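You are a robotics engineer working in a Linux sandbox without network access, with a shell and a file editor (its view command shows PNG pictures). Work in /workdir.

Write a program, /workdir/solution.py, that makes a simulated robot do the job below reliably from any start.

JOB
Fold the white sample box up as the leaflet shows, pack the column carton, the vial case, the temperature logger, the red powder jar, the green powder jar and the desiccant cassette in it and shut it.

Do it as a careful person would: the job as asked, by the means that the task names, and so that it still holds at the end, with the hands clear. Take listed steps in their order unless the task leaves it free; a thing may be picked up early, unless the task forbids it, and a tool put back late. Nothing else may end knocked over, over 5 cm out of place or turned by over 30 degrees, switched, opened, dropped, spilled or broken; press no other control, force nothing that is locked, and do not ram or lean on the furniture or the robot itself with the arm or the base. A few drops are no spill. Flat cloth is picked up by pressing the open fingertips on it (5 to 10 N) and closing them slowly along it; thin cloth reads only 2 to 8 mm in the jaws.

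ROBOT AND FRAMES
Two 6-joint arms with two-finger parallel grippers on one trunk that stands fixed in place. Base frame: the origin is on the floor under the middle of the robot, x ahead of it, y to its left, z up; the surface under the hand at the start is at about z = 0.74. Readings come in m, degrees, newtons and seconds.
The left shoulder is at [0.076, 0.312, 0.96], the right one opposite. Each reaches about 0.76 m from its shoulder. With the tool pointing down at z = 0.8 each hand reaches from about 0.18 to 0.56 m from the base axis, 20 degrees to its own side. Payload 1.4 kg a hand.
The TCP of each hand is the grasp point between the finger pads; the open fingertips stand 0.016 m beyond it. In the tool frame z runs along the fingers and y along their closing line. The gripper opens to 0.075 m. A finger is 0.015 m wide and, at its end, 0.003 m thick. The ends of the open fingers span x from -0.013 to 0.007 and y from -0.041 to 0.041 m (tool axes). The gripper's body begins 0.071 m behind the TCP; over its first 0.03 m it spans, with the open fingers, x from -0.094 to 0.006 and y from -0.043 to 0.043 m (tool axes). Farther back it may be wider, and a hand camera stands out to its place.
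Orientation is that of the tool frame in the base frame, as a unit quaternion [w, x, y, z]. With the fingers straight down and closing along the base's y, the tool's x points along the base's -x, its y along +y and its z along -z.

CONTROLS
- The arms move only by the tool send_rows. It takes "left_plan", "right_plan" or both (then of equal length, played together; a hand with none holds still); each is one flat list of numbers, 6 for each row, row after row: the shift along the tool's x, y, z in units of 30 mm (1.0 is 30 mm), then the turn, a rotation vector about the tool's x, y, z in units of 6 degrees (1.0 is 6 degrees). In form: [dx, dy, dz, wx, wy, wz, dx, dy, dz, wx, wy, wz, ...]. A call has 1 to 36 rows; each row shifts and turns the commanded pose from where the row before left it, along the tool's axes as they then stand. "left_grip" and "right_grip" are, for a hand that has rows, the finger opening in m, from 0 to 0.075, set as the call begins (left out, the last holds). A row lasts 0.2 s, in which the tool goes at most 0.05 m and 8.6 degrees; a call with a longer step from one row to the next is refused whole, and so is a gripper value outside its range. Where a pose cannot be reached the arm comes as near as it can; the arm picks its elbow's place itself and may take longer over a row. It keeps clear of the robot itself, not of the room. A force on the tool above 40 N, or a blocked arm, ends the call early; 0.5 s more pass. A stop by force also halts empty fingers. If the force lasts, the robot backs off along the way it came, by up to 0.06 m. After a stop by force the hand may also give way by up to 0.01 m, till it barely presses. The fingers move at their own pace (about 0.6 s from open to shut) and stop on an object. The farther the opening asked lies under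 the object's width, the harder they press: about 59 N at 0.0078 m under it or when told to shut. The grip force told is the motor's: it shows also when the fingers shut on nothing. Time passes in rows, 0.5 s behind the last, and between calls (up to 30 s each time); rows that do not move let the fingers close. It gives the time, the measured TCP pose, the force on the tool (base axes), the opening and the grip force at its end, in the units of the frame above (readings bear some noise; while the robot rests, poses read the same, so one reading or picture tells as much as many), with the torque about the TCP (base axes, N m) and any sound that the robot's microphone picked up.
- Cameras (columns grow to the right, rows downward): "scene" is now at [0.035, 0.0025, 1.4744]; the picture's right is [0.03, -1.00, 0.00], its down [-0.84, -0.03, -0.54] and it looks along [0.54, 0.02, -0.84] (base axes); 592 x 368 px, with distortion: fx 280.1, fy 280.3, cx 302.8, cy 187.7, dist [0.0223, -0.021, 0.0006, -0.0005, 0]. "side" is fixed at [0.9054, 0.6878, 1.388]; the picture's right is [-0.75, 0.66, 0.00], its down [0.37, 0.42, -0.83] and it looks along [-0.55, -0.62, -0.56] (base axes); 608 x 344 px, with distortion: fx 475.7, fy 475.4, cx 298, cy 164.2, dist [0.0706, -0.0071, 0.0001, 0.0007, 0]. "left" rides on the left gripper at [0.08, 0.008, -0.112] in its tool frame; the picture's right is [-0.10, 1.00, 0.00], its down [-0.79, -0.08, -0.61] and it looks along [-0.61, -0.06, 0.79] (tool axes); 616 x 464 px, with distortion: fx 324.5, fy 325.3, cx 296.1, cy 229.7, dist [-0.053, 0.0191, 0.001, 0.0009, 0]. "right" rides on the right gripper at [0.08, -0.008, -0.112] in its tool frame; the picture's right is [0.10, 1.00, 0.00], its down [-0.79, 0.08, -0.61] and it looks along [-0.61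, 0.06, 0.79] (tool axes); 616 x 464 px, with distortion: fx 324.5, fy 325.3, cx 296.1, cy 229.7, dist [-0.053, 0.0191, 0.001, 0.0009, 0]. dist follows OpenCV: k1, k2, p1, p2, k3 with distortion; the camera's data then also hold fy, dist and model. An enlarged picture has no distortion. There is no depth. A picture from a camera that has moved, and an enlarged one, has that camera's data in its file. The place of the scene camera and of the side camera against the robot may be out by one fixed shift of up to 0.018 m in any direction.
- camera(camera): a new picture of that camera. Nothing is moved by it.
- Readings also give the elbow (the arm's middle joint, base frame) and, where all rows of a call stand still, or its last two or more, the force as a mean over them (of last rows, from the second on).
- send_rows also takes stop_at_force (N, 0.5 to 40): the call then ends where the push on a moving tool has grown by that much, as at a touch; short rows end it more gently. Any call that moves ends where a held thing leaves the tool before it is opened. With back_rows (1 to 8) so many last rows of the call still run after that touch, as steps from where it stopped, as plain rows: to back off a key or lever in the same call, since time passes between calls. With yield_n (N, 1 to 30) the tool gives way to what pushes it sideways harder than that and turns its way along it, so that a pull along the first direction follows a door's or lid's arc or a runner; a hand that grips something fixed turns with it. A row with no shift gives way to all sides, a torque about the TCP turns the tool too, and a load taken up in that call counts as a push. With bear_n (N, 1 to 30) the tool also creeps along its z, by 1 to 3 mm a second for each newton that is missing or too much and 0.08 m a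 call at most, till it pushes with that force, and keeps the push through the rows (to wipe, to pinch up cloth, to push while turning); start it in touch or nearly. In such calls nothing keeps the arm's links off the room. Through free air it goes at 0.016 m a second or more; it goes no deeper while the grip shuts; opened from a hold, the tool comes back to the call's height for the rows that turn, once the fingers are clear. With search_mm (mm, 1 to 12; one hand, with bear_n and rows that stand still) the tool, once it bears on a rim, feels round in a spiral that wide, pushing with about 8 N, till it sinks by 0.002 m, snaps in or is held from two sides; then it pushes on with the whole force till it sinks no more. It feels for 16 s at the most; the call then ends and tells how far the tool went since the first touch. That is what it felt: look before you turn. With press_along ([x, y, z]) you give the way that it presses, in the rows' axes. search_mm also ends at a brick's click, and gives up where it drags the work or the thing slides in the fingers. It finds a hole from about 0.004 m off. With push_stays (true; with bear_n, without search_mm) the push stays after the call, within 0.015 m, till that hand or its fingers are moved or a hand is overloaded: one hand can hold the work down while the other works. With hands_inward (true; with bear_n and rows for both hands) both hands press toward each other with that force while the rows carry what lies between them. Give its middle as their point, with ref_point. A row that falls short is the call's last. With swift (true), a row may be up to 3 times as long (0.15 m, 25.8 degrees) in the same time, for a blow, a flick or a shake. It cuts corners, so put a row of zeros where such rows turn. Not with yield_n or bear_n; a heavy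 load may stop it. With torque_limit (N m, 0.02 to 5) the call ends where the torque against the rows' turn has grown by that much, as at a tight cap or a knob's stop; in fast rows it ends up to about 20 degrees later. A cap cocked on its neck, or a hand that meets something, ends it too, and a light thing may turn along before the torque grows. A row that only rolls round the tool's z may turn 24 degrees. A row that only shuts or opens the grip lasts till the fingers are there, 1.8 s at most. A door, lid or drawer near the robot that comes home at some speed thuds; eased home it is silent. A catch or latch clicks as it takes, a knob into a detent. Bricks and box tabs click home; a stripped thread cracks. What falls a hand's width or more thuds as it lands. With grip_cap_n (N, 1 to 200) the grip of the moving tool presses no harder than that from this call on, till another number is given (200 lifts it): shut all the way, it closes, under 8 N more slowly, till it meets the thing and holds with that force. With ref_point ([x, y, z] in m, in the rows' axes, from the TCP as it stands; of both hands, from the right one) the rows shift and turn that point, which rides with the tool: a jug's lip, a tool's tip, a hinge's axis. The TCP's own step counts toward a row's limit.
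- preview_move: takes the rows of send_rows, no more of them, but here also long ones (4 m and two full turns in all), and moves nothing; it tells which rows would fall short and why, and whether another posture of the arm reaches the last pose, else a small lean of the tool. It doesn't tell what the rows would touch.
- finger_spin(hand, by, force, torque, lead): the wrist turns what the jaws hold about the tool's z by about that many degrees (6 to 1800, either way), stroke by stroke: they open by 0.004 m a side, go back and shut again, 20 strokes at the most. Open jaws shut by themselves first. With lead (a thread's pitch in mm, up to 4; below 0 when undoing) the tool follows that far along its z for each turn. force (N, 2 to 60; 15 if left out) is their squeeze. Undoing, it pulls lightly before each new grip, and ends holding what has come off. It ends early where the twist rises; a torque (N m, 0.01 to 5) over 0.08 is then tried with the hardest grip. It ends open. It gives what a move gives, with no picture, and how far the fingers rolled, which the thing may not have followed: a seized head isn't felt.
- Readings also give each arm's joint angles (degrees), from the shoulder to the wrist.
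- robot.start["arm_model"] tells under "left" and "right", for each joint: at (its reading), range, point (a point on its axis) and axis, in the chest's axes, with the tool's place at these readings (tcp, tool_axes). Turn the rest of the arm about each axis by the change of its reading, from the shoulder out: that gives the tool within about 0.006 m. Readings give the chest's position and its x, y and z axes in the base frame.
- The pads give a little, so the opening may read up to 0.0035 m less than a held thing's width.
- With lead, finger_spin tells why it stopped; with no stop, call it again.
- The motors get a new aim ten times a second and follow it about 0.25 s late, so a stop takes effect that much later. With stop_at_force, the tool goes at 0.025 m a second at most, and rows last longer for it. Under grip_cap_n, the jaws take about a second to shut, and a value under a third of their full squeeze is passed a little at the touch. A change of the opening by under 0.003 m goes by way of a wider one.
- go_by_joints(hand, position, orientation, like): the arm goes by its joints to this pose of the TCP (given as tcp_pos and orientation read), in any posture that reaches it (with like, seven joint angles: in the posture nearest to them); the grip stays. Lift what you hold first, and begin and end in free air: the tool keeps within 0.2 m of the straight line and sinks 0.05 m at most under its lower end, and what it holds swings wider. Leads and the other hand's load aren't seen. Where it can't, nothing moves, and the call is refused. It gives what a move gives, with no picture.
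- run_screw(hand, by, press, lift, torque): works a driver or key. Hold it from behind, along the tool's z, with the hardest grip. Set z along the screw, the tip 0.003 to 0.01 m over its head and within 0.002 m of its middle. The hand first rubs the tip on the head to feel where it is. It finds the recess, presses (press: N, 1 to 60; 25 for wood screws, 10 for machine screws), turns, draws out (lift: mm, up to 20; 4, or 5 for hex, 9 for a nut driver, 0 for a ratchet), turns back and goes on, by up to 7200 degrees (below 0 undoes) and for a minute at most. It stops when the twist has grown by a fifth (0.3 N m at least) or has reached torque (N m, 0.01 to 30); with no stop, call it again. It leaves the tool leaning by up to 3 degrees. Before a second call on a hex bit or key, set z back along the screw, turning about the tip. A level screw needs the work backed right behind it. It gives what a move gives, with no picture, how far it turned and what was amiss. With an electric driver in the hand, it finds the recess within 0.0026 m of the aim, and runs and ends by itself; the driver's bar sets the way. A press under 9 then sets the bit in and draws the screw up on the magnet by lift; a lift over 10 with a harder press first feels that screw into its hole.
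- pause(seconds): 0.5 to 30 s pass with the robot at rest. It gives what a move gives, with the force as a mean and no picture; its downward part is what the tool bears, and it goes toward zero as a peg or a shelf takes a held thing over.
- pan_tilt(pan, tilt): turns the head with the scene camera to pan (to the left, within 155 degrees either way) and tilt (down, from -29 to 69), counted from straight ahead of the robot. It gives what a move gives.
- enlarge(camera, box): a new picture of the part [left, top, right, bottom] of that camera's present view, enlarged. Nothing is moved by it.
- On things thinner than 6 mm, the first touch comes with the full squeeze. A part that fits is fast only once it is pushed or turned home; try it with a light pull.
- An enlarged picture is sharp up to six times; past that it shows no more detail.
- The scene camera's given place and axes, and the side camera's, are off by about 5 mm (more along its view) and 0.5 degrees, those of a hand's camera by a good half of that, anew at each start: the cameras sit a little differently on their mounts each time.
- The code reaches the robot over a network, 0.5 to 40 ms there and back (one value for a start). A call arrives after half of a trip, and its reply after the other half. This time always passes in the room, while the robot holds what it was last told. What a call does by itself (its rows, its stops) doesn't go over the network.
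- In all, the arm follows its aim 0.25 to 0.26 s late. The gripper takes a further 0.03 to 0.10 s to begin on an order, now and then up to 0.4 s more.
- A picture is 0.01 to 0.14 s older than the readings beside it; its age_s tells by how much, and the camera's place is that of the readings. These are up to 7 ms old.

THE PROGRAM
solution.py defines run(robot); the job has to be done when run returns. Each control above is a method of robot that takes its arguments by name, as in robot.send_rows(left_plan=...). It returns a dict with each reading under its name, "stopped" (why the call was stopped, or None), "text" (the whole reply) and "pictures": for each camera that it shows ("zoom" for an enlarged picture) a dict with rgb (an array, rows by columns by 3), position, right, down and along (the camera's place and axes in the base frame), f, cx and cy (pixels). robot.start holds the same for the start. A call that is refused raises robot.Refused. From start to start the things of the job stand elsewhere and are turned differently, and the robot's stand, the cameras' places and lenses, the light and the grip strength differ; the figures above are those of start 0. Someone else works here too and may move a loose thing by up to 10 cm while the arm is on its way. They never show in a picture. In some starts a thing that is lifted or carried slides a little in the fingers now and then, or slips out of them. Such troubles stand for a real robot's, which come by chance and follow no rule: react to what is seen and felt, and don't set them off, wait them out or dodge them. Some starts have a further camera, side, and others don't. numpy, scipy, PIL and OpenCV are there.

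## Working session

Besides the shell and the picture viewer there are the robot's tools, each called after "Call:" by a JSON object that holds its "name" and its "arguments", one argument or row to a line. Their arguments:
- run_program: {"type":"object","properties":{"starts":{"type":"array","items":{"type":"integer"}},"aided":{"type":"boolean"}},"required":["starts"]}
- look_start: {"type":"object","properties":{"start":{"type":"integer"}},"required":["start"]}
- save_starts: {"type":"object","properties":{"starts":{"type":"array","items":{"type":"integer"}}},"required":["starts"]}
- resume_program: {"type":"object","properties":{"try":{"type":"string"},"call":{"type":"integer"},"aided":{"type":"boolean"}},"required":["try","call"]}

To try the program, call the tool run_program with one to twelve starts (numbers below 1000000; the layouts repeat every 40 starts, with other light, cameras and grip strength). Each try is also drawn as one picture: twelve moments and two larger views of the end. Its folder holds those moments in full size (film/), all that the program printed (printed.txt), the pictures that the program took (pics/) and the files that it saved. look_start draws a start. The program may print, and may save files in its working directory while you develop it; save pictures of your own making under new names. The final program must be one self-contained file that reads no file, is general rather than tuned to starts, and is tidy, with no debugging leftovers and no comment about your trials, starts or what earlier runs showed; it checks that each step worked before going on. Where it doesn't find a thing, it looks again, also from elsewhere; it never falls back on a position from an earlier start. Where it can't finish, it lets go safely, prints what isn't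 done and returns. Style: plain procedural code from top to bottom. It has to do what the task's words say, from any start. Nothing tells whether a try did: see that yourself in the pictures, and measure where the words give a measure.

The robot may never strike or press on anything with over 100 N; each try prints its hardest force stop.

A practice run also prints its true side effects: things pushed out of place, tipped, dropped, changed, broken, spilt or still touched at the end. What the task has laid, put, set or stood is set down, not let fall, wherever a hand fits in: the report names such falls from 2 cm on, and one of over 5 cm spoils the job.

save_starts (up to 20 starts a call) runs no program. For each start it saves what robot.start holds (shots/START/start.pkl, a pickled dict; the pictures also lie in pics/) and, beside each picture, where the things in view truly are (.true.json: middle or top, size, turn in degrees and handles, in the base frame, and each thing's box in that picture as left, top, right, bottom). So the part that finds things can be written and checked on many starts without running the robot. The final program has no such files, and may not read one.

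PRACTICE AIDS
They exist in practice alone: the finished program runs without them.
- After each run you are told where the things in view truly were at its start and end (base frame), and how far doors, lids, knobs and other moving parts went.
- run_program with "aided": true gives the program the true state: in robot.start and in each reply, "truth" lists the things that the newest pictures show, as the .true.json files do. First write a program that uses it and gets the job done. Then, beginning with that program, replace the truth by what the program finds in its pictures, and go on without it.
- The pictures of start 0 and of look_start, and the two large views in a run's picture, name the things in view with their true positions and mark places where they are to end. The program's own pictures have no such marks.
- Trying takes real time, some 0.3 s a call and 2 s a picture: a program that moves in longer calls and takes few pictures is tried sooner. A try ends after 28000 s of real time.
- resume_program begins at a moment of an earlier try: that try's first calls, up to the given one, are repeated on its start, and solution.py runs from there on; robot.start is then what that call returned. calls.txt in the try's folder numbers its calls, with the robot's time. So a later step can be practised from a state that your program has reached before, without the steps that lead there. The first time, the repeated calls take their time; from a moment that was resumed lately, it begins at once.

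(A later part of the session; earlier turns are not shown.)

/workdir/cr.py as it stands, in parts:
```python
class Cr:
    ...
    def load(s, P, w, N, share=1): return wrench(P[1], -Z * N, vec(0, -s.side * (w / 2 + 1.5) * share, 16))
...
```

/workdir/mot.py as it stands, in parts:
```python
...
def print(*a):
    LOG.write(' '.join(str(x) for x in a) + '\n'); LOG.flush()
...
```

```bash
cd /workdir && cat src/a_core.py src/b_move.py
```

```text
import cv2
import numpy as np
from scipy.ndimage import map_coordinates
from scipy.optimize import least_squares
from scipy.spatial.transform import Rotation

# ---------------------------------------------------------------- geometry
# Lengths are in mm and angles in degrees. A pose is a pair (position, rotation matrix).

X, Y, Z = np.eye(3)
DOWN = np.diag([-1.0, 1.0, -1.0])
TABLE = 740.0


def vec(*values):
    return np.array(values, float)


def norm(v):
    return float(np.linalg.norm(v))


def unit(v):
    return np.asarray(v, float) / np.linalg.norm(v)


def sin(deg):
    return np.sin(np.radians(deg))


def cos(deg):
    return np.cos(np.radians(deg))


def atan2(y, x):
    return np.degrees(np.arctan2(y, x))


def turn(rotvec):
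    """Rotation matrix of a rotation vector in degrees."""
    return cv2.Rodrigues(np.radians(np.asarray(rotvec, float)))[0]


def rotvec(R):
    return np.degrees(Rotation.from_matrix(R).as_rotvec())


def blend(a, b, t):
    return a[0] + (b[0] - a[0]) * t, a[1] @ turn(rotvec(a[1].T @ b[1]) * t)


# ---------------------------------------------------------------- arm model

HANDS = ('left', 'right')
MIRROR = {'left': -1, 'right': 1}
ARM_BASE = {'left': vec(60, 300, 960.1), 'right': vec(60, -300, 960.1)}
UPPER_ARM, FOREARM, FOREARM_BEND, WRIST = 264.0, 252.7, 13.75, 74.0
WRIST_TO_TCP = vec(44.5, 0, 166.4)
JOINT_RANGE = np.array([[-148, 173], [-88, 118], [2, 175], [-88, 88], [2, 178], [-118, 118]], float)
JOINT_GIVE = vec(0, 0.04, -0.04, 0.65, 0.35, 0)       # degrees per N m, not seen by the encoders
JOINT_STIFFNESS = vec(75, 75, 75, 11, 11, 11)          # N m per radian
JOINT_LAG = vec(0.15, 0.6, 0.45, 0.2, 0.35, 0.28)     # degrees that friction keeps a joint short of its aim


def chain(hand, q):
    """The tool's pose, and a point and the axis of each joint."""
    s = MIRROR[hand]
    R1 = turn(Z * s * q[0])
    shoulder = ARM_BASE[hand] + R1 @ X * 20
    elbow = shoulder + R1 @ vec(sin(q[1]), 0, cos(q[1])) * UPPER_ARM
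    slope = q[1] + q[2] - FOREARM_BEND
    knuckle = elbow + R1 @ vec(sin(slope), 0, cos(slope)) * FOREARM
    R4 = R1 @ turn(Y * (q[1] + q[2] + q[3]))
    wrist = knuckle + R4 @ Z * WRIST
    R5 = R4 @ turn(X * s * (q[4] - 90))
    R = R5 @ turn(Z * s * q[5])
    points = np.array([ARM_BASE[hand], shoulder, elbow, knuckle, wrist, wrist])
    axes = np.array([s * Z, R1 @ Y, R1 @ Y, R1 @ Y, s * R4 @ X, s * R5 @ Z])
    return (wrist + R @ WRIST_TO_TCP, R), points, axes


def forward(hand, q):
    return chain(hand, q)[0]


def inverse(hand, pose):
    """Joint angles for a pose, and the margin left to the joints' ends and to the full stretch."""
    p, R = pose
    s = MIRROR[hand]
    w = p - R @ WRIST_TO_TCP - ARM_BASE[hand]
    swing = atan2(w[1], w[0])
    M = turn(-Z * swing) @ R
    pitch = atan2(M[0, 2], M[2, 2]) % 360
    side = -np.degrees(np.arcsin(np.clip(M[1, 2], -1, 1)))
    N = (turn(Y * pitch) @ turn(X * side)).T @ M
    out = np.hypot(w[0], w[1]) - 20 - WRIST * sin(pitch)
    up = w[2] - WRIST * cos(pitch)
    span = np.hypot(out, up)
    bend = np.degrees(np.arccos(np.clip((span ** 2 - UPPER_ARM ** 2 - FOREARM ** 2) / (2 * UPPER_ARM * FOREARM), -1, 1)))
    q2 = atan2(out, up) - atan2(FOREARM * sin(bend), UPPER_ARM + FOREARM * cos(bend))
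    q3 = bend + FOREARM_BEND
    q = vec(s * swing, q2, q3, pitch - q2 - q3, 90 + s * side, s * atan2(N[1, 0], N[0, 0]))
    return q, min(np.min(q - JOINT_RANGE[:, 0]), np.min(JOINT_RANGE[:, 1] - q), UPPER_ARM + FOREARM - span)


def sag(hand, q):
    """How far the arm's own weight bends each joint beyond its reading."""
    (p, R), points, axes = chain(hand, q)
    masses = vec(0, 1.25, 0.85, 0.46, 0.35, 0.75)
    middles = np.vstack([(points[:4] + points[1:5]) / 2, points[4], points[4] + R @ vec(5, 0, 80)])
    torque = [np.cross(masses[j:] @ (middles[j:] - points[j]), -0.00981 * Z) @ axes[j] for j in range(6)]
    return JOINT_GIVE * torque


# ---------------------------------------------------------------- moving

class Trouble(Exception):
    """A step can't be done."""


TIP = vec(0, 0, 16)
state = {}      # what the program knows of the robot and of the box


def reading(hand):
    reply = state['reply']
    w, x, y, z = reply[hand + '_orientation']
    return np.array(reply[hand + '_tcp_pos']) * 1000, Rotation.from_quat([x, y, z, w]).as_matrix()


def to_true(hand, pose):
    q = inverse(hand, pose)[0]
    p, R = forward(hand, q + state['offsets'][hand] + sag(hand, q))
    return p + state['base_error'][hand], R


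def to_read(hand, pose):
    q = inverse(hand, (pose[0] - state['base_error'][hand], pose[1]))[0] - state['offsets'][hand]
    return forward(hand, q - sag(hand, q))


def where(hand):
    """Where the tool truly is."""
    return to_true(hand, reading(hand))


def aim(hand):
    """Where the tool has been told to be."""
    return to_true(hand, state['command'][hand])


def opening(hand):
    return state['reply'][hand + '_opening'] * 1000


def force(hand):
    return np.array(state['reply'][hand + '_ft_force'])


def reachable(hand, poses, margin=3):
    return all(min(inverse(hand, pose)[1], inverse(hand, to_read(hand, pose))[1]) > margin for pose in poses)


def send(plans, grips=None, **options):
    """Play lists of poses (as the motors read them), one list for each hand. False if the move was cut short."""
    count = max(len(plan) for plan in plans.values())
    for first in range(0, count, 36):
        args = {hand + '_grip': float(np.clip(width, 0, 75)) / 1000 for hand, width in (grips or {}).items() if width is not None}
        for hand, plan in plans.items():
            rows = []
            for i in range(first, min(first + 36, count)):
                (p0, R0), (p1, R1) = state['command'][hand], plan[min(i, len(plan) - 1)]
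                rows += list(R0.T @ (p1 - p0) / 30) + list(rotvec(R0.T @ R1) / 6)
                state['command'][hand] = p1, R1
            args[hand + '_plan'] = [float(value) for value in rows]
        reply = state['reply'] = state['robot'].send_rows(**args, **options)
        if reply['stopped'] or 'out of reach' in reply['text']:
            for hand in plans:
                state['command'][hand] = reading(hand)
                state['push'][hand] = np.zeros(6)
                state['lost'][hand] = True
            return False
    return True


def plan(hand, poses, step=40, swivel=7.5):
    """Cut a way through true poses into rows of at most `step` mm and `swivel` degrees."""
    rows, last = [], aim(hand)
    for pose in poses:
        count = max(1, int(np.ceil(max(norm(pose[0] - last[0]) / step, norm(rotvec(last[1].T @ pose[1])) / swivel) - 1e-6)))
        rows += [to_read(hand, blend(last, pose, (i + 1) / count)) for i in range(count)]
        last = pose
    return rows


def move(hand, *poses, step=40, swivel=7.5, grip=None, rest=0, **options):
    rows = plan(hand, poses, step, swivel)
    return send({hand: rows + rows[-1:] * rest}, {hand: grip}, **options)


def shift(hand, by, **options):
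    p, R = aim(hand)
    return move(hand, (p + by, R), **options)


def set_grip(hand, width, rows=3, **options):
    return send({hand: [state['command'][hand]] * rows}, {hand: width}, **options)


def regain(hand):
    """After a move that was cut short, give the arm an absolute aim again."""
    if state['lost'][hand]:
        reply = state['reply']
        state['command'][hand] = reading(hand)
        try:
            state['reply'] = state['robot'].go_by_joints(hand=hand, position=reply[hand + '_tcp_pos'],
                                                         orientation=reply[hand + '_orientation'], like=reply[hand + '_joint angles'])
            state['lost'][hand] = False
        except state['robot'].Refused:
            pass


def by_joints(hand, pose):
    """Poses on the way to a pose, evenly spaced in the joints."""
    q0, q1 = inverse(hand, aim(hand))[0], inverse(hand, pose)[0]
    return [forward(hand, q0 + (q1 - q0) * t) for t in (0.25, 0.5, 0.75)] + [pose]


def swing(hand, pose, **options):
    regain(hand)
    return move(hand, *by_joints(hand, pose), **options)


def arrive(hand, *poses, step=40, swivel=7.5, grip=None, within=1.2, tries=3):
    """Move through free air and end exactly at the last pose, leading each joint by its friction."""
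    rows = plan(hand, poses, step, swivel)
    goal = inverse(hand, rows[-1])[0]
    now = inverse(hand, reading(hand))[0]
    lead = np.zeros(6)
    for row in rows:
        q = inverse(hand, row)[0]
        lead = np.where(np.abs(q - now) > 0.15, np.sign(q - now) * JOINT_LAG, lead)
        now = np.where(np.abs(q - now) > 0.15, q, now)
    if not send({hand: rows + [forward(hand, goal + lead)] * 2}, {hand: grip}):
        return False
    for _ in range(tries):
        p, R = where(hand)
        if norm(p - poses[-1][0]) < within and norm(rotvec(R.T @ poses[-1][1])) < within / 2:
            break
        miss = goal - inverse(hand, reading(hand))[0]
        lead = np.where(np.abs(miss) < 0.1, lead, np.where(miss * lead > 0, lead + miss * 0.8, np.sign(miss) * JOINT_LAG * 0.7))
        if not send({hand: [forward(hand, goal + lead)] * 2}):
            return False
    return True


def wrench(R, push, point=TIP, torque=(0, 0, 0)):
    """A push (N) at a point of the tool, as a force and a torque (N m) about the TCP."""
    return np.concatenate([push, np.cross(R @ point / 1000, push) + torque])


def loaded(hand, pose, load):
    """The aim that makes the soft arm, held up at this pose, exert a wrench."""
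    q = inverse(hand, pose)[0]
    (p, R), points, axes = chain(hand, q)
    torque = np.sum(axes * (np.cross((p - points) / 1000, load[:3]) + load[3:]), 1)
    return forward(hand, q + np.degrees(torque / JOINT_STIFFNESS))


def glide_rows(hand, poses, pushes=None, step=4, swivel=4):
    """Rows that follow poses closely and push on the way as given; each joint is led by its friction."""
    pushes = np.atleast_2d(np.zeros(3) if pushes is None else np.asarray(pushes, float))
    pushes = [push if len(push) == 6 else wrench(pose[1], push) for pose, push in zip(poses, np.broadcast_to(pushes, (len(poses), pushes.shape[1])))]
    last, before, rows = where(hand), state['push'][hand], []
    lead = np.clip(inverse(hand, state['command'][hand])[0] - inverse(hand, reading(hand))[0], -JOINT_LAG, JOINT_LAG) * (norm(before) == 0)
    q = inverse(hand, last)[0]
    for pose, push in zip(poses, pushes):
        need = max(norm(pose[0] - last[0]) / step, norm(rotvec(last[1].T @ pose[1])) / swivel, norm(push - before) / 4)
        count = max(1, int(np.ceil(need - 1e-6)))
        for i in range(1, count + 1):
            here = blend(last, pose, i / count)
            change = inverse(hand, here)[0] - q
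            q = q + change
            lead = np.clip(lead + 4 * change, -JOINT_LAG, JOINT_LAG)
            bearing = loaded(hand, here, before + (push - before) * i / count)
            rows.append(forward(hand, inverse(hand, bearing)[0] + lead))
        last, before = pose, push
    state['push'][hand] = np.array(before)
    return plan(hand, rows, step=max(step, 20) + 10)


def glide(hand, poses, pushes=None, step=4, swivel=4, grip=None, rest=1, **options):
    rows = glide_rows(hand, poses, pushes, step, swivel)
    return send({hand: rows + rows[-1:] * rest}, {hand: grip}, **options)


def park_pose(hand):
    return vec(130, -540 * MIRROR[hand], 1000), turn(-Z * 60 * MIRROR[hand]) @ DOWN


def park(*hands):
    """Swing hands out of the scene camera's view."""
    for hand in hands:
        regain(hand)
    send({hand: plan(hand, by_joints(hand, park_pose(hand))) for hand in hands})


def begin(robot):
    start = robot.start
    state.update(robot=robot, reply=start, offsets={}, base_error={}, mount={}, mount_error={}, command={}, push={}, lost={})
    for hand in HANDS:
        state['command'][hand] = p, _ = reading(hand)
        state['lost'][hand] = False
        state['push'][hand] = np.zeros(6)
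        state['offsets'][hand] = np.zeros(6)
        state['base_error'][hand] = np.zeros(3)
        state['mount_error'][hand] = np.zeros(6)
        R = Rotation.from_matrix(np.array(start['arm_model'][hand]['tool_axes']).T).as_matrix()
        at, axes = given_pose(start['pictures'][hand])
        state['mount'][hand] = R.T @ (at - p), R.T @ axes
    state['scene_error'] = np.zeros(6)
```

```bash
cd /workdir && cat src/c_cam.py src/d_blank.py
```

```text
# ---------------------------------------------------------------- cameras
# A view is a dict with a picture, its lens and the camera's true pose (columns: right, down, along).

def given_pose(picture):
    axes = np.array([picture['right'], picture['down'], picture['along']], float).T
    return np.array(picture['position']) * 1000, Rotation.from_matrix(axes).as_matrix()


def compose(a, b):
    return a[0] + a[1] @ b[0], a[1] @ b[1]


def invert(a):
    return -a[1].T @ a[0], a[1].T


def nudged(pose, change):
    """A pose shifted and turned along its own axes."""
    return compose(pose, (change[:3], turn(change[3:])))


def difference(a, b):
    """The change that takes pose a to pose b."""
    p, R = compose(invert(a), b)
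    return np.concatenate([p, rotvec(R)])


def make_view(picture, pose):
    rgb = np.asarray(picture['rgb'])
    dist = picture.get('dist')
    return dict(rgb=rgb, gray=cv2.GaussianBlur(rgb.astype(np.float32).mean(2), (0, 0), 0.7), pose=pose,
                f=vec(picture['f'], picture.get('fy') or picture['f']), centre=vec(picture['cx'], picture['cy']),
                dist=np.zeros(5) if dist is None else np.asarray(dist, float))


def hand_camera_pose(hand, tool, error=None):
    return nudged(compose(tool, state['mount'][hand]), state['mount_error'][hand] if error is None else error)


def hand_view(hand):
    picture = state['robot'].camera(camera=hand)['pictures'][hand]
    read = compose(given_pose(picture), invert(state['mount'][hand]))
    view = make_view(picture, hand_camera_pose(hand, to_true(hand, read)))
    view.update(hand=hand, read=read)
    return view


def scene_view(points=None):
    """The scene camera's picture, enlarged round some points if they are given."""
    if points is None:
        picture = state['robot'].camera(camera='scene')['pictures']['scene']
        view = state['scene'] = make_view(picture, nudged(given_pose(picture), state['scene_error']))
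    else:
        height, width = state['scene']['gray'].shape
        pixels = project(state['scene'], points)
        low, high = pixels.min(0), pixels.max(0)
        half = np.minimum(max(high[0] - low[0], (high[1] - low[1]) * width / height) / 2 * vec(1, height / width), vec(width, height) / 2)
        middle = np.clip((low + high) / 2, half, vec(width, height) - half)
        box = [int(v) for v in np.concatenate([middle - half, middle + half])]
        picture = state['robot'].enlarge(camera='scene', box=box)['pictures']['zoom']
        view = make_view(picture, nudged(given_pose(picture), state['scene_error']))
    view['given'] = given_pose(picture)
    return view


def project(view, points, pose=None):
    at, axes = view['pose'] if pose is None else pose
    local = (np.asarray(points, float) - at) @ axes
    depth = np.maximum(local[..., 2], 10)
    x, y = np.clip(local[..., 0] / depth, -3, 3), np.clip(local[..., 1] / depth, -3, 3)
    k1, k2, p1, p2, k3 = view['dist']
    r2 = np.minimum(x * x + y * y, 2.5)
    gain = 1 + r2 * (k1 + r2 * (k2 + r2 * k3))
    bent = np.stack([x * gain + 2 * p1 * x * y + p2 * (r2 + 2 * x * x), y * gain + p1 * (r2 + 2 * y * y) + 2 * p2 * x * y], -1)
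    return view['centre'] + view['f'] * bent


def overhead(view, image, corner, shape, size, height):
    """An image of the view laid flat on the level plane at `height`: rows run along x, columns along y."""
    rows, columns = np.mgrid[:shape[0], :shape[1]]
    points = np.stack([corner[0] + rows * size, corner[1] + columns * size, np.full(shape, height)], -1)
    pixels = project(view, points).astype(np.float32)
    limit = vec(image.shape[1], image.shape[0]) - 2
    seen = np.all((pixels > 1) & (pixels < limit), -1) & ((points - view['pose'][0]) @ view['pose'][1][:, 2] > 30)
    return cv2.remap(image, pixels[..., 0], pixels[..., 1], cv2.INTER_LINEAR, borderMode=cv2.BORDER_REPLICATE), seen


# ---------------------------------------------------------------- the flat blank
# Box frame: the origin is on the table under the middle of the bottom, +y points to the front wall.

CARD = 2.6
OUTLINE = [[(0, 186.7), (39, 186.7)], [(40, 189.7), (72, 189.7)], [(73, 186.7), (96.2, 186.7), (99.1, 141.4)],
           [(105, 142.2), (138.1, 142.2), (148.1, 122.1), (148.1, 85)], [(150, 84.6), (150, -84.6)],
           [(148.1, -85), (148.1, -121), (138, -140.9), (105, -140.9)],
           [(109.2, -146.1), (125, -163.2), (137.4, -186.6), (137.4, -278.3), (98.1, -293.8)],
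           [(92.1, -302.2), (80.8, -340.4), (0, -340.4)]]


def box_pose(place):
    """The box frame for a place (x, y, turn)."""
    return vec(place[0], place[1], TABLE), turn(Z * place[2])


def outline_points(step):
    """Points on the top edge of the flat blank, and the outward normals there."""
    points, normals = [], []
    for line in OUTLINE:
        for a, b in zip(np.array(line[:-1], float), np.array(line[1:], float)):
            along = unit(b - a)
            for s in np.arange(3, norm(b - a) - 2, step):
                for side in (1, -1):
                    x, y = a + along * s
                    points.append((side * x, y, CARD))
                    normals.append((-side * along[1], along[0], 0))
    return np.array(points), np.array(normals)


def match_blank(view, middle, spread, turns, size):
    """The place of the flat blank that best fits a picture's edges, and the share of its outline that was found."""
    points, normals = outline_points(size)
    pad = int(380 / size)
    count = np.ceil(np.asarray(spread) / size).astype(int)
    corner = np.asarray(middle[:2], float) - (count + pad) * size
    flat, seen = overhead(view, view['gray'], corner, tuple(2 * (count + pad) + 1), size, TABLE + CARD)
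    flat = cv2.GaussianBlur(np.log(np.maximum(flat, 70)), (0, 0), 1.2)
    slope = np.stack(np.gradient(flat), -1)
    slope *= (cv2.erode(seen.astype(np.uint8), np.ones((7, 7))) / (np.linalg.norm(slope, axis=-1) + 0.02))[..., None]
    best = (-1, None)
    for angle in turns:
        R = turn(Z * angle)
        score = np.zeros(2 * count + 1, np.float32)
        for (i, j), normal in zip(np.round(points @ R.T / size)[:, :2].astype(int) + pad, (normals @ R.T)[:, :2]):
            score -= slope[i:i + score.shape[0], j:j + score.shape[1]] @ normal
        peak = np.unravel_index(np.argmax(score), score.shape)
        if score[peak] > best[0]:
            best = score[peak], vec(*(corner + (np.array(peak) + pad) * size), angle)
    return best[1], best[0] / len(points)


def outline_edges(view, pose, points, normals, reach):
    """Where the picture steps from card to table near the projected outline."""
    pixels = project(view, points, pose)
    along = project(view, points + np.cross(normals, Z), pose) - pixels
    across = np.stack([along[:, 1], -along[:, 0]], 1) / (np.linalg.norm(along, axis=1)[:, None] + 1e-9)
    across *= np.sign(np.sum(across * (project(view, points + normals, pose) - pixels), 1))[:, None]
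    steps = np.arange(-reach - 3, reach + 3.01, 0.5)
    probes = pixels[:, None] + steps[None, :, None] * across[:, None]
    levels = map_coordinates(view['gray'], [probes[..., 1], probes[..., 0]], order=1, mode='nearest')
    drop = levels[:, :-2] - levels[:, 2:]
    drop[:, :6] = drop[:, -6:] = 0
    i, k = np.arange(len(points)), np.clip(np.argmax(drop, 1), 6, drop.shape[1] - 7)
    a, b, c = drop[i, k - 1], drop[i, k], drop[i, k + 1]
    offset = steps[k + 1] + 0.5 * np.clip(0.5 * (a - c) / np.minimum(a - 2 * b + c, -1e-6), -1, 1)
    inside, outside = levels[i, k - 4], levels[i, k + 7]
    found = np.all((pixels > 4) & (pixels < np.array(view['gray'].shape[::-1]) - 5), 1) & ((points - pose[0]) @ pose[1][:, 2] > 50)
    found &= (b > 0.04 * inside) & (outside > 0.4 * inside) & (inside > 110)
    return pixels + offset[:, None] * across, across, found


def sight_blank(view, place, reaches=(12, 8, 5, 3, 2)):
    """The camera's pose in the box frame from the blank's outline, its information matrix, and the count of fitting points."""
    points, normals = outline_points(4)
    first = compose(invert(box_pose(place)), view['pose'])
    prior = np.diag(1 / vec(20, 20, 20, 4, 4, 4) ** 2)
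    change = np.zeros(6)
    for reach in np.repeat(reaches, 2):
        edges, across, found = outline_edges(view, nudged(first, change), points, normals, reach)
        scale = max(reach / 4, 0.5)

        def miss(x):
            return np.sum((project(view, points[found], nudged(first, x)) - edges[found]) * across[found], 1)

        for _ in range(4):
            r = miss(change)
            J = np.stack([(miss(change + e * 0.01) - r) / 0.01 for e in np.eye(6)], 1)
            weight = 1 / (1 + (r / scale) ** 2) ** 2 / scale ** 2
            information = J.T @ (J * weight[:, None]) + prior
            change = change - np.linalg.solve(information, J.T @ (weight * r) + prior @ change)
    return nudged(first, change), information, int(np.sum(np.abs(r) < 1))


def find_blank():
    """Look for the blank with the scene camera."""
    for head in ((-12, 60), (-30, 55), (10, 55)):
        state['reply'] = state['robot'].pan_tilt(pan=head[0], tilt=head[1])
        place, share = match_blank(scene_view(), (430, -170), (220, 300), range(-60, 61, 3), 5)
        if share > 0.3:
            return place
    raise Trouble('the flat box was not found')


def blank_corners(place):
    p, R = box_pose(place)
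    return p + np.array([(x, y, 0) for x in (-170, 170) for y in (210, -360)]) @ R.T


def adjust(sightings, place):
    """Fit the arms' errors, the hand cameras' mounts and the blank's place to sightings of the blank."""
    spread = np.concatenate([vec(1.2, 0.8, 0.8, 2, 2, 3.5), vec(2, 2, 4, 0.4, 0.4, 0.3), vec(4, 4, 4)] * 2 + [vec(25, 25, 3)])
    usual = {hand: inverse(hand, (vec(400, -250 * MIRROR[hand], 830), DOWN))[0] for hand in HANDS}
    joints = [inverse(view['hand'], view['read'])[0] for view, _, _ in sightings]
    joints = [q + sag(sighting[0]['hand'], q) for q, sighting in zip(joints, sightings)]
    roots = [np.linalg.cholesky(np.linalg.inv(np.linalg.inv(information) * 2 + np.diag(vec(0.5, 0.5, 0.5, 0.12, 0.12, 0.12) ** 2))).T
             for _, _, information in sightings]

    def unpack(x):
        return {hand: (own[:6], own[6:12], own[12:] + forward(hand, usual[hand])[0] - forward(hand, usual[hand] + own[:6])[0])
                for hand, own in zip(HANDS, (x[:15], x[15:30]))}

    def misses(x):
        errors, out = unpack(x), []
        for (view, seen, _), q, root in zip(sightings, joints, roots):
            offsets, mount, base = errors[view['hand']]
            p, R = forward(view['hand'], q + offsets)
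            camera = hand_camera_pose(view['hand'], (p + base, R), mount)
            out.append(root @ difference(seen, compose(invert(box_pose(place + x[30:])), camera)))
        return np.concatenate(out + [x / spread])

    fit = least_squares(misses, np.zeros(33), loss='soft_l1', f_scale=2, x_scale=spread, xtol=1e-4, ftol=1e-4)
    for hand, errors in unpack(fit.x).items():
        state['offsets'][hand], state['mount_error'][hand], state['base_error'][hand] = errors
    return place + fit.x[30:], np.linalg.norm(fit.fun[:-33].reshape(-1, 6), axis=1)


def looking_pose(hand, target, R, distance):
    """The tool's pose, turned as R, whose camera sees the target above the fingertips."""
    return target - R @ unit(vec(-0.3, 0, 0.95)) * distance - R @ state['mount'][hand][0], R


def survey(place):
    """Pictures of the blank from several postures of each arm."""
    postures = {'right': [(-25, -10, -60, 0, -170), (-5, 15, 20, -40, -120), (5, -15, -70, 20, -110), (0, -35, 0, 70, -60), (30, 0, 0, 0, 40),
                          (25, -20, 60, 20, 90), (0, -10, 80, 30, 110)],
                'left': [(-15, -10, -120, -10, 100), (-30, -5, -85, 0, 20), (-50, -10, -100, 0, 0), (-20, -25, -30, 40, 90), (-45, 10, -20, -20, 80),
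                         (-35, -20, 10, 40, 70)]}
    views = []
    p, B = box_pose(place)
    for hand in ('right', 'left'):
        for lean_x, lean_y, spin, x, y in postures[hand]:
            R = turn(X * lean_x) @ turn(Y * lean_y) @ turn(Z * spin) @ DOWN
            pose = looking_pose(hand, p + B @ vec(x, y, 0), R, 290)
            pose[0][0] = max(pose[0][0], 290)
            pose[0][2] = max(pose[0][2], TABLE + 100)
            toward = unit((ARM_BASE[hand] - pose[0]) * vec(1, 1, 0))
            options = [(pose[0] + toward * back, R) for back in range(0, 121, 20)]
            pose = next((option for option in options if reachable(hand, [option], 6)), None)
            if pose is not None and swing(hand, pose, rest=2, grip=75):
                views.append(hand_view(hand))
        park(hand)
    return views


def sighting(view, place, spread):
    """Find the blank's outline in a hand camera's picture, up to `spread` mm from where it is expected."""
    view['pose'] = hand_camera_pose(view['hand'], to_true(view['hand'], view['read']))
    turns = 2 * np.arange(-(spread // 10), spread // 10 + 1)
    rough, _ = match_blank(view, place, (spread, spread), place[2] + turns, 3)
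    seen, information, count = sight_blank(view, rough)
    return (view, seen, information), count


def calibrate(views, guess):
    """Learn the true errors of the arms and of their cameras. Gives the blank's place and the sightings that agree."""
    place, sightings = guess, []
    for hand in ('right', 'left'):
        own = [view for view in views if view['hand'] == hand]
        first = sorted((sighting(view, place, 60) for view in own), key=lambda found: -found[1])
        sightings += [found for found, count in first[:3] if count > 100]
        if sightings:
            place, _ = adjust(sightings, guess)
    for limit in (12, 6):
        sightings = [found for found, count in (sighting(view, place, 20) for view in views) if count > 80]
        if not sightings:
            break
        place, misses = adjust(sightings, guess)
        sightings = [found for found, miss in zip(sightings, misses) if miss < limit]
    if sightings:
        place, _ = adjust(sightings, guess)
    return place, sightings
```

```bash
cd /workdir && cat dev.py cr.py e12.py e5.py mont.py
```

```text
# ================================================================ DEV ONLY
import pickle as _pk, time as _tm, os as _os, glob as _gl
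np.set_printoptions(suppress=True, linewidth=200, precision=1)
_LOG = open('log.txt', 'w')
def log(*a):
    _LOG.write(' '.join(str(x) for x in a) + '\n'); _LOG.flush()
_SHORT = {'right side': 'nS', 'left side': 'fS', 'right front ear': 'nFE', 'left front ear': 'fFE', 'right back ear': 'nBE', 'left back ear': 'fBE', 'front wall': 'F', 'wall top': 'T', 'inner wall': 'I', 'back wall': 'B', 'lid': 'L', 'right lid wing': 'nW', 'left lid wing': 'fW', 'lid flap': 'LF'}
_DEV = dict(calls=0, truth=[], pics=0)
class _Proxy:
    def __init__(self, robot):
        self._r = robot; self.start = robot.start; self.Refused = robot.Refused
        _DEV['truth'] = robot.start.get('truth') or []
    def __getattr__(self, name):
        f = getattr(self._r, name)
        def g(**kw):
            try: r = f(**kw)
            except self.Refused as e:
                log('  REFUSED', name, e); raise
            finally: _DEV['calls'] += 1
            if r.get('truth'): _DEV['truth'] = r['truth']
            if name in ('send_rows', 'go_by_joints'):
                extra = [l for l in r['text'].split('\n') if not l.startswith(('stop', 't:', 'left_', 'right_', 'chest', 'head', 'left joints', 'right joints'))]
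                if extra: log('  #%d TEXT' % _DEV['calls'], extra)
                if r['stopped']: log('  #%d STOP' % _DEV['calls'], r['stopped'])
            return r
        return g
def true_place():
    for t in _DEV['truth']:
        if t['name'] == 'white sample box':
            return vec(t['centre'][0] * 1000, t['centre'][1] * 1000, (t['yaw']) % 360 - 180)
def true_angles():
    known = state.setdefault('_angles', {k: 0.0 for k in _SHORT.values()})
    known.update({_SHORT[t['name'][17:]]: t['now'] for t in _DEV['truth'] if 'now' in t and t['name'][17:] in _SHORT})
    return known
def tinfo():
    seen = [_SHORT.get(t['name'][17:]) for t in _DEV['truth']]
    out = ' '.join(('%s=%.0f' if kv[0] in seen else '%s~%.0f') % kv for kv in true_angles().items() if abs(kv[1]) > 0.6)
    for t in _DEV['truth']:
        if t['name'] == 'white sample box': out += ' box %s' % true_place() + (' tilt %s' % t['tilt'] if t['tilt'] else '')
    return out
def show(hand, tag='', local=(0, 0, 16)):
    c, B = box_pose(state['place']); p, R = where(hand); r = state['reply']; a = aim(hand)
    log('#%d' % _DEV['calls'], tag, hand[0], 'tip', B.T @ (p + R @ vec(*local) - c), 'lag', B.T @ (p - a[0]), B.T @ rotvec(R @ a[1].T), 'F', wrist_force(hand), 'o %.1f g %.0f |' % (opening(hand), r[hand + '_grip_force']), tinfo())
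def checkpoint(name):
    _pk.dump(({k: v for k, v in state.items() if k not in ('robot', 'reply')}, _DEV['calls']), open('ck_%s.pkl' % name, 'wb'))
    log('CHECKPOINT', name, 'call', _DEV['calls'], 't', state['reply']['t'], tinfo())
def restore(robot, run, name):
    s, _DEV['calls'] = _pk.load(open('/workdir/runs/%s/ck_%s.pkl' % (run, name), 'rb'))
    state['push'] = {h: np.zeros(6) for h in HANDS}; state.update(s); state['push'] = {h: np.resize(np.append(v, np.zeros(3)), 6) for h, v in state['push'].items()}; state['robot'] = robot; state['reply'] = robot.start
def snap(cam, pt=(0, 0, 0), half=150):
    c, B = box_pose(state['place']); P = c + B @ vec(*pt)
    if cam in HANDS: return state['robot'].camera(camera=cam)
    pts = P + np.array([[x, y, z] for x in (-1, 1) for y in (-1, 1) for z in (-0.3, 0.3)]) * half
    if cam == 'scene': return scene_view(pts)
    v = state['side']; q = project(v, pts); H, W = v['gray'].shape
    lo, hi = q.min(0), q.max(0); hw = min(max(hi[0] - lo[0], (hi[1] - lo[1]) * W / H) / 2 * 0.8, W / 2); hh = hw * H / W
    m = np.clip((lo + hi) / 2, (hw, hh), (W - hw, H - hh))
    return state['robot'].enlarge(camera='side', box=[int(m[0] - hw), int(m[1] - hh), int(m[0] + hw), int(m[1] + hh)])
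def at(pt, R, local=(0, 0, 16)):
    c, B = box_pose(state['place']); R = B @ R
    return c + B @ vec(*pt) - R @ vec(*local), R
def tool(spin, lean=0, toward=0):
    """box-frame orientation: spin about z, then top of the tool leans `lean` deg toward azimuth `toward`"""
    return turn(vec(-sin(toward), cos(toward), 0) * lean) @ turn(Z * spin) @ DOWN
def margin(hand, pose): return inverse(hand, to_read(hand, pose))[1]
def bx(v): return box_pose(state['place'])[1] @ vec(*v)
def tip(hand, local=(0, 0, 16)):
    c, B = box_pose(state['place']); p, R = where(hand); return B.T @ (p + R @ vec(*local) - c)
def wrist_force(hand):
    """sideways force that the tips exert, from the lag of the soft wrist joints (box axes)"""
    q = inverse(hand, reading(hand))[0]; dq = inverse(hand, state['command'][hand])[0] - q
    (p, R), pts, ax = chain(hand, q)
    J = np.cross(ax, (p + R @ Z * 16 - pts) / 1000); w = 1 / (np.radians(JOINT_LAG) * JOINT_STIFFNESS + 0.02)
    F = np.linalg.lstsq(J * w[:, None], np.radians(dq) * JOINT_STIFFNESS * w, rcond=None)[0]
    return box_pose(state['place'])[1].T @ F
def sync():
    state['place'] = true_place() + (0, 0.7, 0.3)
class Cr:
    def __init__(s, hand, name, hinge, out, L, side):
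        s.hand, s.name, s.L, s.side, s.hinge, s.out = hand, name, L, side, hinge, out; s.sync()
    def sync(s):
        sync(); c, B = box_pose(state['place']); s.h = c + B @ vec(*s.hinge); s.n = B @ vec(*s.out); s.a = np.cross(s.n, Z)
        s.R0 = np.array([np.cross(s.side * s.n, -Z), s.side * s.n, -Z]).T
        A = true_angles(); s.th = A[s.name] + (A['T'] if s.name == 'I' else 0)
    def pose(s, d, w, roll, z=0):
        R = turn(s.a * roll) @ s.R0
        return s.h - s.n * d + Z * (CARD + z) - R @ vec(0, -s.side * w / 2, 16), R
    def load(s, P, w, N, share=1): return wrench(P[1], -Z * N, vec(0, -s.side * (w / 2 + 1.5) * share, 16))
    def show(s, tag):
        show(s.hand, tag + ' d %.0f roll %.0f' % (s.d_now(), s.roll_now()), (0, -s.side * opening(s.hand) / 2, 16))
    def go(s, steps, share=1, **kw):
        Ps = [s.pose(d, w, roll) for d, w, roll, N in steps]
        return glide(s.hand, Ps, [s.load(P, st[1], st[3], share) for P, st in zip(Ps, steps)], **kw)
    def down(s, d, w, N, roll=-2, share=0.7):
        high = 20 + s.L * sin(min(s.th, 90))
        glide(s.hand, [s.pose(d, w, roll, high), s.pose(d, w, roll, 7)], step=15, swivel=7, grip=w, grip_cap_n=200, rest=0)
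        s.go([(d, w, roll, 0), (d, w, roll, N)], share, rest=0); s.show('press')
    def d_now(s):
        p, R = where(s.hand); return -(p + R @ vec(0, -s.side * opening(s.hand) / 2, 16) - s.h) @ s.n
    def roll_now(s):
        R = where(s.hand)[1]; return atan2(R[:, 2] @ s.n, -R[2, 2])
    def release(s):
        d = s.d_now(); w = opening(s.hand); roll = s.roll_now()
        P = s.pose(d, w, roll, 1)
        glide(s.hand, [P], rest=0); s.show('ease')
        glide(s.hand, [s.pose(d, 75, roll, 5), s.pose(d, 75, roll * 0.8, 35), s.pose(d, 75, 0, 75)], step=12, swivel=7, grip=75, grip_cap_n=200, rest=0); s.show('out')
        s.sync()
    def A(s, roll=42, d=5):
        log('-- A', s.name, [round(margin(s.hand, s.pose(d, 60, r))) for r in (-2, roll)])
        s.down(d, d + s.L + 7, 24)
        set_grip(s.hand, 0, rows=3, grip_cap_n=12); s.show('shut')
        w = opening(s.hand); d = s.d_now()
        s.go([(d, w, r, 22) for r in np.linspace(-2, roll, 8)[1:]], swivel=4, rest=0); s.show('rolled')
        s.release()
    def B(s, roll=35):
        reach = s.L * cos(s.th) + 1.3 * sin(s.th); d = 70 - reach
        log('-- B', s.name, [round(margin(s.hand, s.pose(d, 75, r))) for r in (-2, roll)])
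        s.down(d, 75, 22)
        set_grip(s.hand, 0, rows=3, grip_cap_n=8); s.show('shut')
        for r in np.linspace(-2, roll, 4)[1:]:
            w = opening(s.hand); s.go([(s.d_now(), max(w - 5, 3), r, 20)], swivel=4, rest=0); s.show('roll')
        for k in range(2):
            w = opening(s.hand); s.go([(s.d_now(), w, roll, 18)], swivel=4, rest=1); s.show('stay')
        s.release()
    def C(s, roll=35):
        reach = s.L * cos(s.th) + 1.3 * sin(s.th); d = min(70 - reach, s.L + 8)
        log('-- C', s.name, [round(margin(s.hand, s.pose(d, 75, r))) for r in (-2, roll)])
        s.down(d, 75, 18)
        steps = [(d * cos(r) + 4, r) for r in (roll * 0.4, roll)]
        if d > s.L: steps += [(d * cos(roll) - 10, roll), (d - s.L * 0.72, roll)]
        for w, r in steps:
            s.go([(d, w, r, 18)], swivel=5, step=8, rest=0, grip=w); s.show('over')
        s.release()
def drag(hand, pt, by, R, N=7):
    glide(hand, [at(vec(*pt) + Z * 30, R), at(vec(*pt) + Z * 8, R)], step=15, swivel=7, grip=75, rest=0)
    P = at(vec(*pt) + Z * CARD, R)
    f = unit(by) * 0.4 * N - Z * N
    glide(hand, [P, P, P, (P[0] + by, P[1]), (P[0] + by, P[1])], [0 * Z, -Z * N, f, f, -Z * N], step=6); show(hand, 'dragged')
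    p, R = where(hand)
    glide(hand, [(p, R), (p + Z * 50, R)], step=15, rest=0); show(hand, 'off'); sync()
def run(robot):
    robot = _Proxy(robot); restore(robot, '008_start17', 'cal')
    swing('right', at((0, -70, 70), tool(0)), grip=75)
    drag('right', (0, -70, 0), vec(-35, 0, 0), tool(0))
    for name, sx, side in (('nS', -1, 1), ('fS', 1, -1)):
        k = Cr('right', name, (101.5 * sx, -30, 0), (sx, 0, 0), 48.5, side)
        glide('right', [k.pose(10, 75, 0, 80)], step=30, swivel=7, rest=0)
        for i in range(5):
            if k.th < 12: k.A()
            elif k.th < 45: k.B()
            elif k.th < 83: k.C()
        checkpoint(name)
    snap('scene', (0, 0, 20), 150)
def run(robot):
    robot = _Proxy(robot); begin(robot)
    if 'side' in robot.start['pictures']:
        pic = robot.start['pictures']['side']; state['side'] = make_view(pic, given_pose(pic))
    t0 = _tm.process_time()
    park('left', 'right')
    place = find_blank(); log('coarse', place, true_place(), _tm.process_time() - t0)
    views = survey(place)
    place, sightings = calibrate(views, place); log(len(views), len(sightings), _tm.process_time() - t0)
    place, res = adjust(sightings, place); log('fine', place, true_place(), res, _tm.process_time() - t0)
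    for h in HANDS: log(h, np.round(state['offsets'][h], 2).tolist(), state['mount_error'][h], state['base_error'][h])
    view = scene_view(blank_corners(place))
    rough, share = match_blank(view, place, (36, 36), place[2] + np.arange(-8, 9, 2), 3)
    seen, info, count = sight_blank(view, rough)
    state['scene_error'] = difference(view['given'], compose(box_pose(place), seen)); log('scene', share, count, state['scene_error'])
    state['place'] = place
    scene_view()
    state['reply'] = robot.pause(seconds=0.5)
    checkpoint('cal')
import sys,glob,os
from PIL import Image,ImageDraw
# usage: mont.py [run dir or -] cols scale names...
d=sys.argv[1]
if d=='-': d=max(glob.glob('/workdir/runs/*/'),key=os.path.getmtime)
cols=int(sys.argv[2]); sc=float(sys.argv[3]); names=sys.argv[4:]
fs=[]
for n in names or ['']:
    fs+=sorted(f for f in glob.glob(f'{d}/pics/{n}*.png') if names or not os.path.basename(f).startswith('000'))
ims=[Image.open(f).convert('RGB') for f in fs]
w=int(max(i.width for i in ims)*sc); h=int(max(i.height for i in ims)*sc)
W=Image.new('RGB',(w*cols,h*((len(ims)+cols-1)//cols)))
for i,(im,f) in enumerate(zip(ims,fs)):
    im=im.resize((int(im.width*sc),int(im.height*sc)),Image.LANCZOS); ImageDraw.Draw(im).text((3,3),os.path.basename(f)[:-4],fill=(255,0,0))
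    W.paste(im,((i%cols)*w,(i//cols)*h))
W.save('/workdir/v/a.png'); print(W.size)
```

View /workdir/start0/pics/000_scene.png

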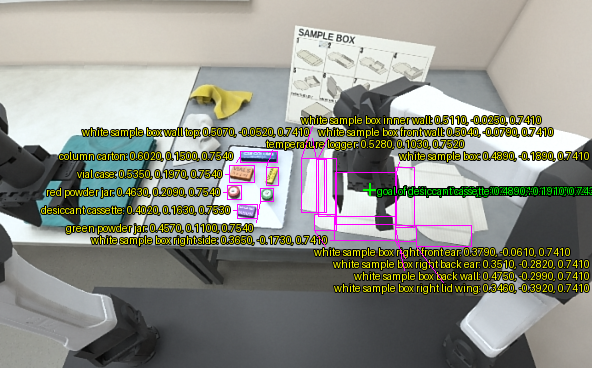

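```bash
cd /workdir && ls v runs runs/021_start17 shots | head -120; cat shots/17/pics/000_scene.true.json | python3 -c "
import json,sys
d=json.load(sys.stdin)
for t in (d if isinstance(d,list) else d.get('things',d)): print(t)
" | cut -c1-420
```

```text
runs:
002_start0
003_start0
004_start1
004_start16
005_start1
006_start1
007_start17
008_start17
008_start7
009_start17
010_start17
011_start17
012_start17
013_start17
014_start17
015_start17
016_start17
017_start17
018_start17
019_start17
020_start17
021_start17

runs/021_start17:
calls.txt
ck_fS.pkl
ck_nS.pkl
film
film.png
log.txt
pics
printed.txt
solution.py

shots:
0
1
10
11
12
13
14
15
16
17
18
19
2
3
4
5
6
7
8
9

v:
S17.pkl
a.png
rect.png
scenes0.png
scenes1.png
{'name': 'white sample box', 'centre': [0.433, -0.177, 0.741], 'size': [0.203, 0.173, 0.003], 'yaw': 175.0, 'tilt': 0, 'foot_top_z': [0.74, 0.743], 'box': [299, 159, 361, 205]}
{'name': 'column carton', 'centre': [0.537, 0.143, 0.754], 'size': [0.115, 0.028, 0.02], 'yaw': -93.0, 'tilt': 0, 'foot_top_z': [0.744, 0.764], 'box': [207, 151, 242, 165]}
{'name': 'white sample box inside', 'top': [0.433, -0.178, 0.743], 'size': [0.176, 0.136], 'yaw': 175.0}
{'name': 'vial case', 'centre': [0.471, 0.191, 0.754], 'size': [0.066, 0.042, 0.02], 'yaw': -102.0, 'tilt': 0, 'foot_top_z': [0.744, 0.764], 'box': [195, 171, 220, 185]}
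{'name': 'temperature logger', 'centre': [0.462, 0.098, 0.752], 'size': [0.058, 0.024, 0.017], 'yaw': -16.0, 'tilt': 0, 'foot_top_z': [0.744, 0.761], 'box': [233, 167, 245, 185]}
{'name': 'red powder jar', 'centre': [0.4, 0.206, 0.754], 'size': [0.036, 0.036, 0.021], 'yaw': -96.0, 'tilt': 0, 'foot_top_z': [0.744, 0.765], 'box': [195, 192, 209, 206]}
{'name': 'green powder jar', 'centre': [0.39, 0.107, 0.754], 'size': [0.036, 0.036, 0.021], 'yaw': -96.0, 'tilt': 0, 'foot_top_z': [0.744, 0.765], 'box': [230, 189, 244, 203]}
{'name': 'desiccant cassette', 'centre': [0.338, 0.162, 0.753], 'size': [0.05, 0.034, 0.018], 'yaw': -101.0, 'tilt': 0, 'foot_top_z': [0.744, 0.762], 'box': [208, 210, 228, 223]}
{'name': 'steel sample tray', 'centre': [0.437, 0.152, 0.746], 'size': [0.22, 0.29, 0.012], 'yaw': -96.0, 'tilt': 0, 'foot_top_z': [0.74, 0.752], 'box': [177, 145, 258, 236]}
{'name': 'white sample box right front ear', 'centre': [0.317, -0.054, 0.741], 'handles': [[0.323, -0.032, 0.741]], 'moves': 'turns', 'axis': [1.0, -0.08, 0.0], 'pivot': [0.314, -0.083, 0.741], 'now': -0.0, 'shut_open': [90.0, 0.0], 'box': [284, 205, 305, 220]}
{'name': 'white sample box right side', 'centre': [0.307, -0.166, 0.741], 'moves': 'turns', 'axis': [0.08, 1.0, 0.0], 'pivot': [0.332, -0.168, 0.741], 'now': 0.0, 'shut_open': [90.0, 0.0], 'box': [305, 200, 364, 219]}
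{'name': 'white sample box inner wall', 'centre': [0.446, -0.012, 0.741], 'handles': [[0.447, 0.003, 0.741]], 'moves': 'turns', 'axis': [1.0, -0.08, 0.0], 'pivot': [0.444, -0.036, 0.741], 'now': -0.0, 'shut_open': [90.0, 0.0], 'box': [266, 151, 285, 206]}
{'name': 'white sample box wall top', 'centre': [0.444, -0.039, 0.741], 'moves': 'turns', 'axis': [1.0, -0.08, 0.0], 'pivot': [0.444, -0.043, 0.741], 'now': -0.0, 'shut_open': [90.0, 0.0], 'box': [282, 175, 287, 205]}
{'name': 'white sample box front wall', 'centre': [0.442, -0.066, 0.741], 'moves': 'turns', 'axis': [1.0, -0.08, 0.0], 'pivot': [0.44, -0.09, 0.741], 'now': -0.0, 'shut_open': [90.0, 0.0], 'box': [285, 148, 303, 207]}
{'name': 'white sample box right back ear', 'centre': [0.299, -0.276, 0.741], 'handles': [[0.301, -0.297, 0.741]], 'moves': 'turns', 'axis': [-1.0, 0.08, 0.0], 'pivot': [0.3, -0.249, 0.741], 'now': 0.0, 'shut_open': [90.0, 0.0], 'box': [360, 199, 381, 214]}
{'name': 'white sample box back wall', 'centre': [0.424, -0.287, 0.741], 'moves': 'turns', 'axis': [-1.0, 0.08, 0.0], 'pivot': [0.426, -0.263, 0.741], 'now': -0.0, 'shut_open': [90.0, 0.0], 'box': [350, 143, 377, 200]}
```

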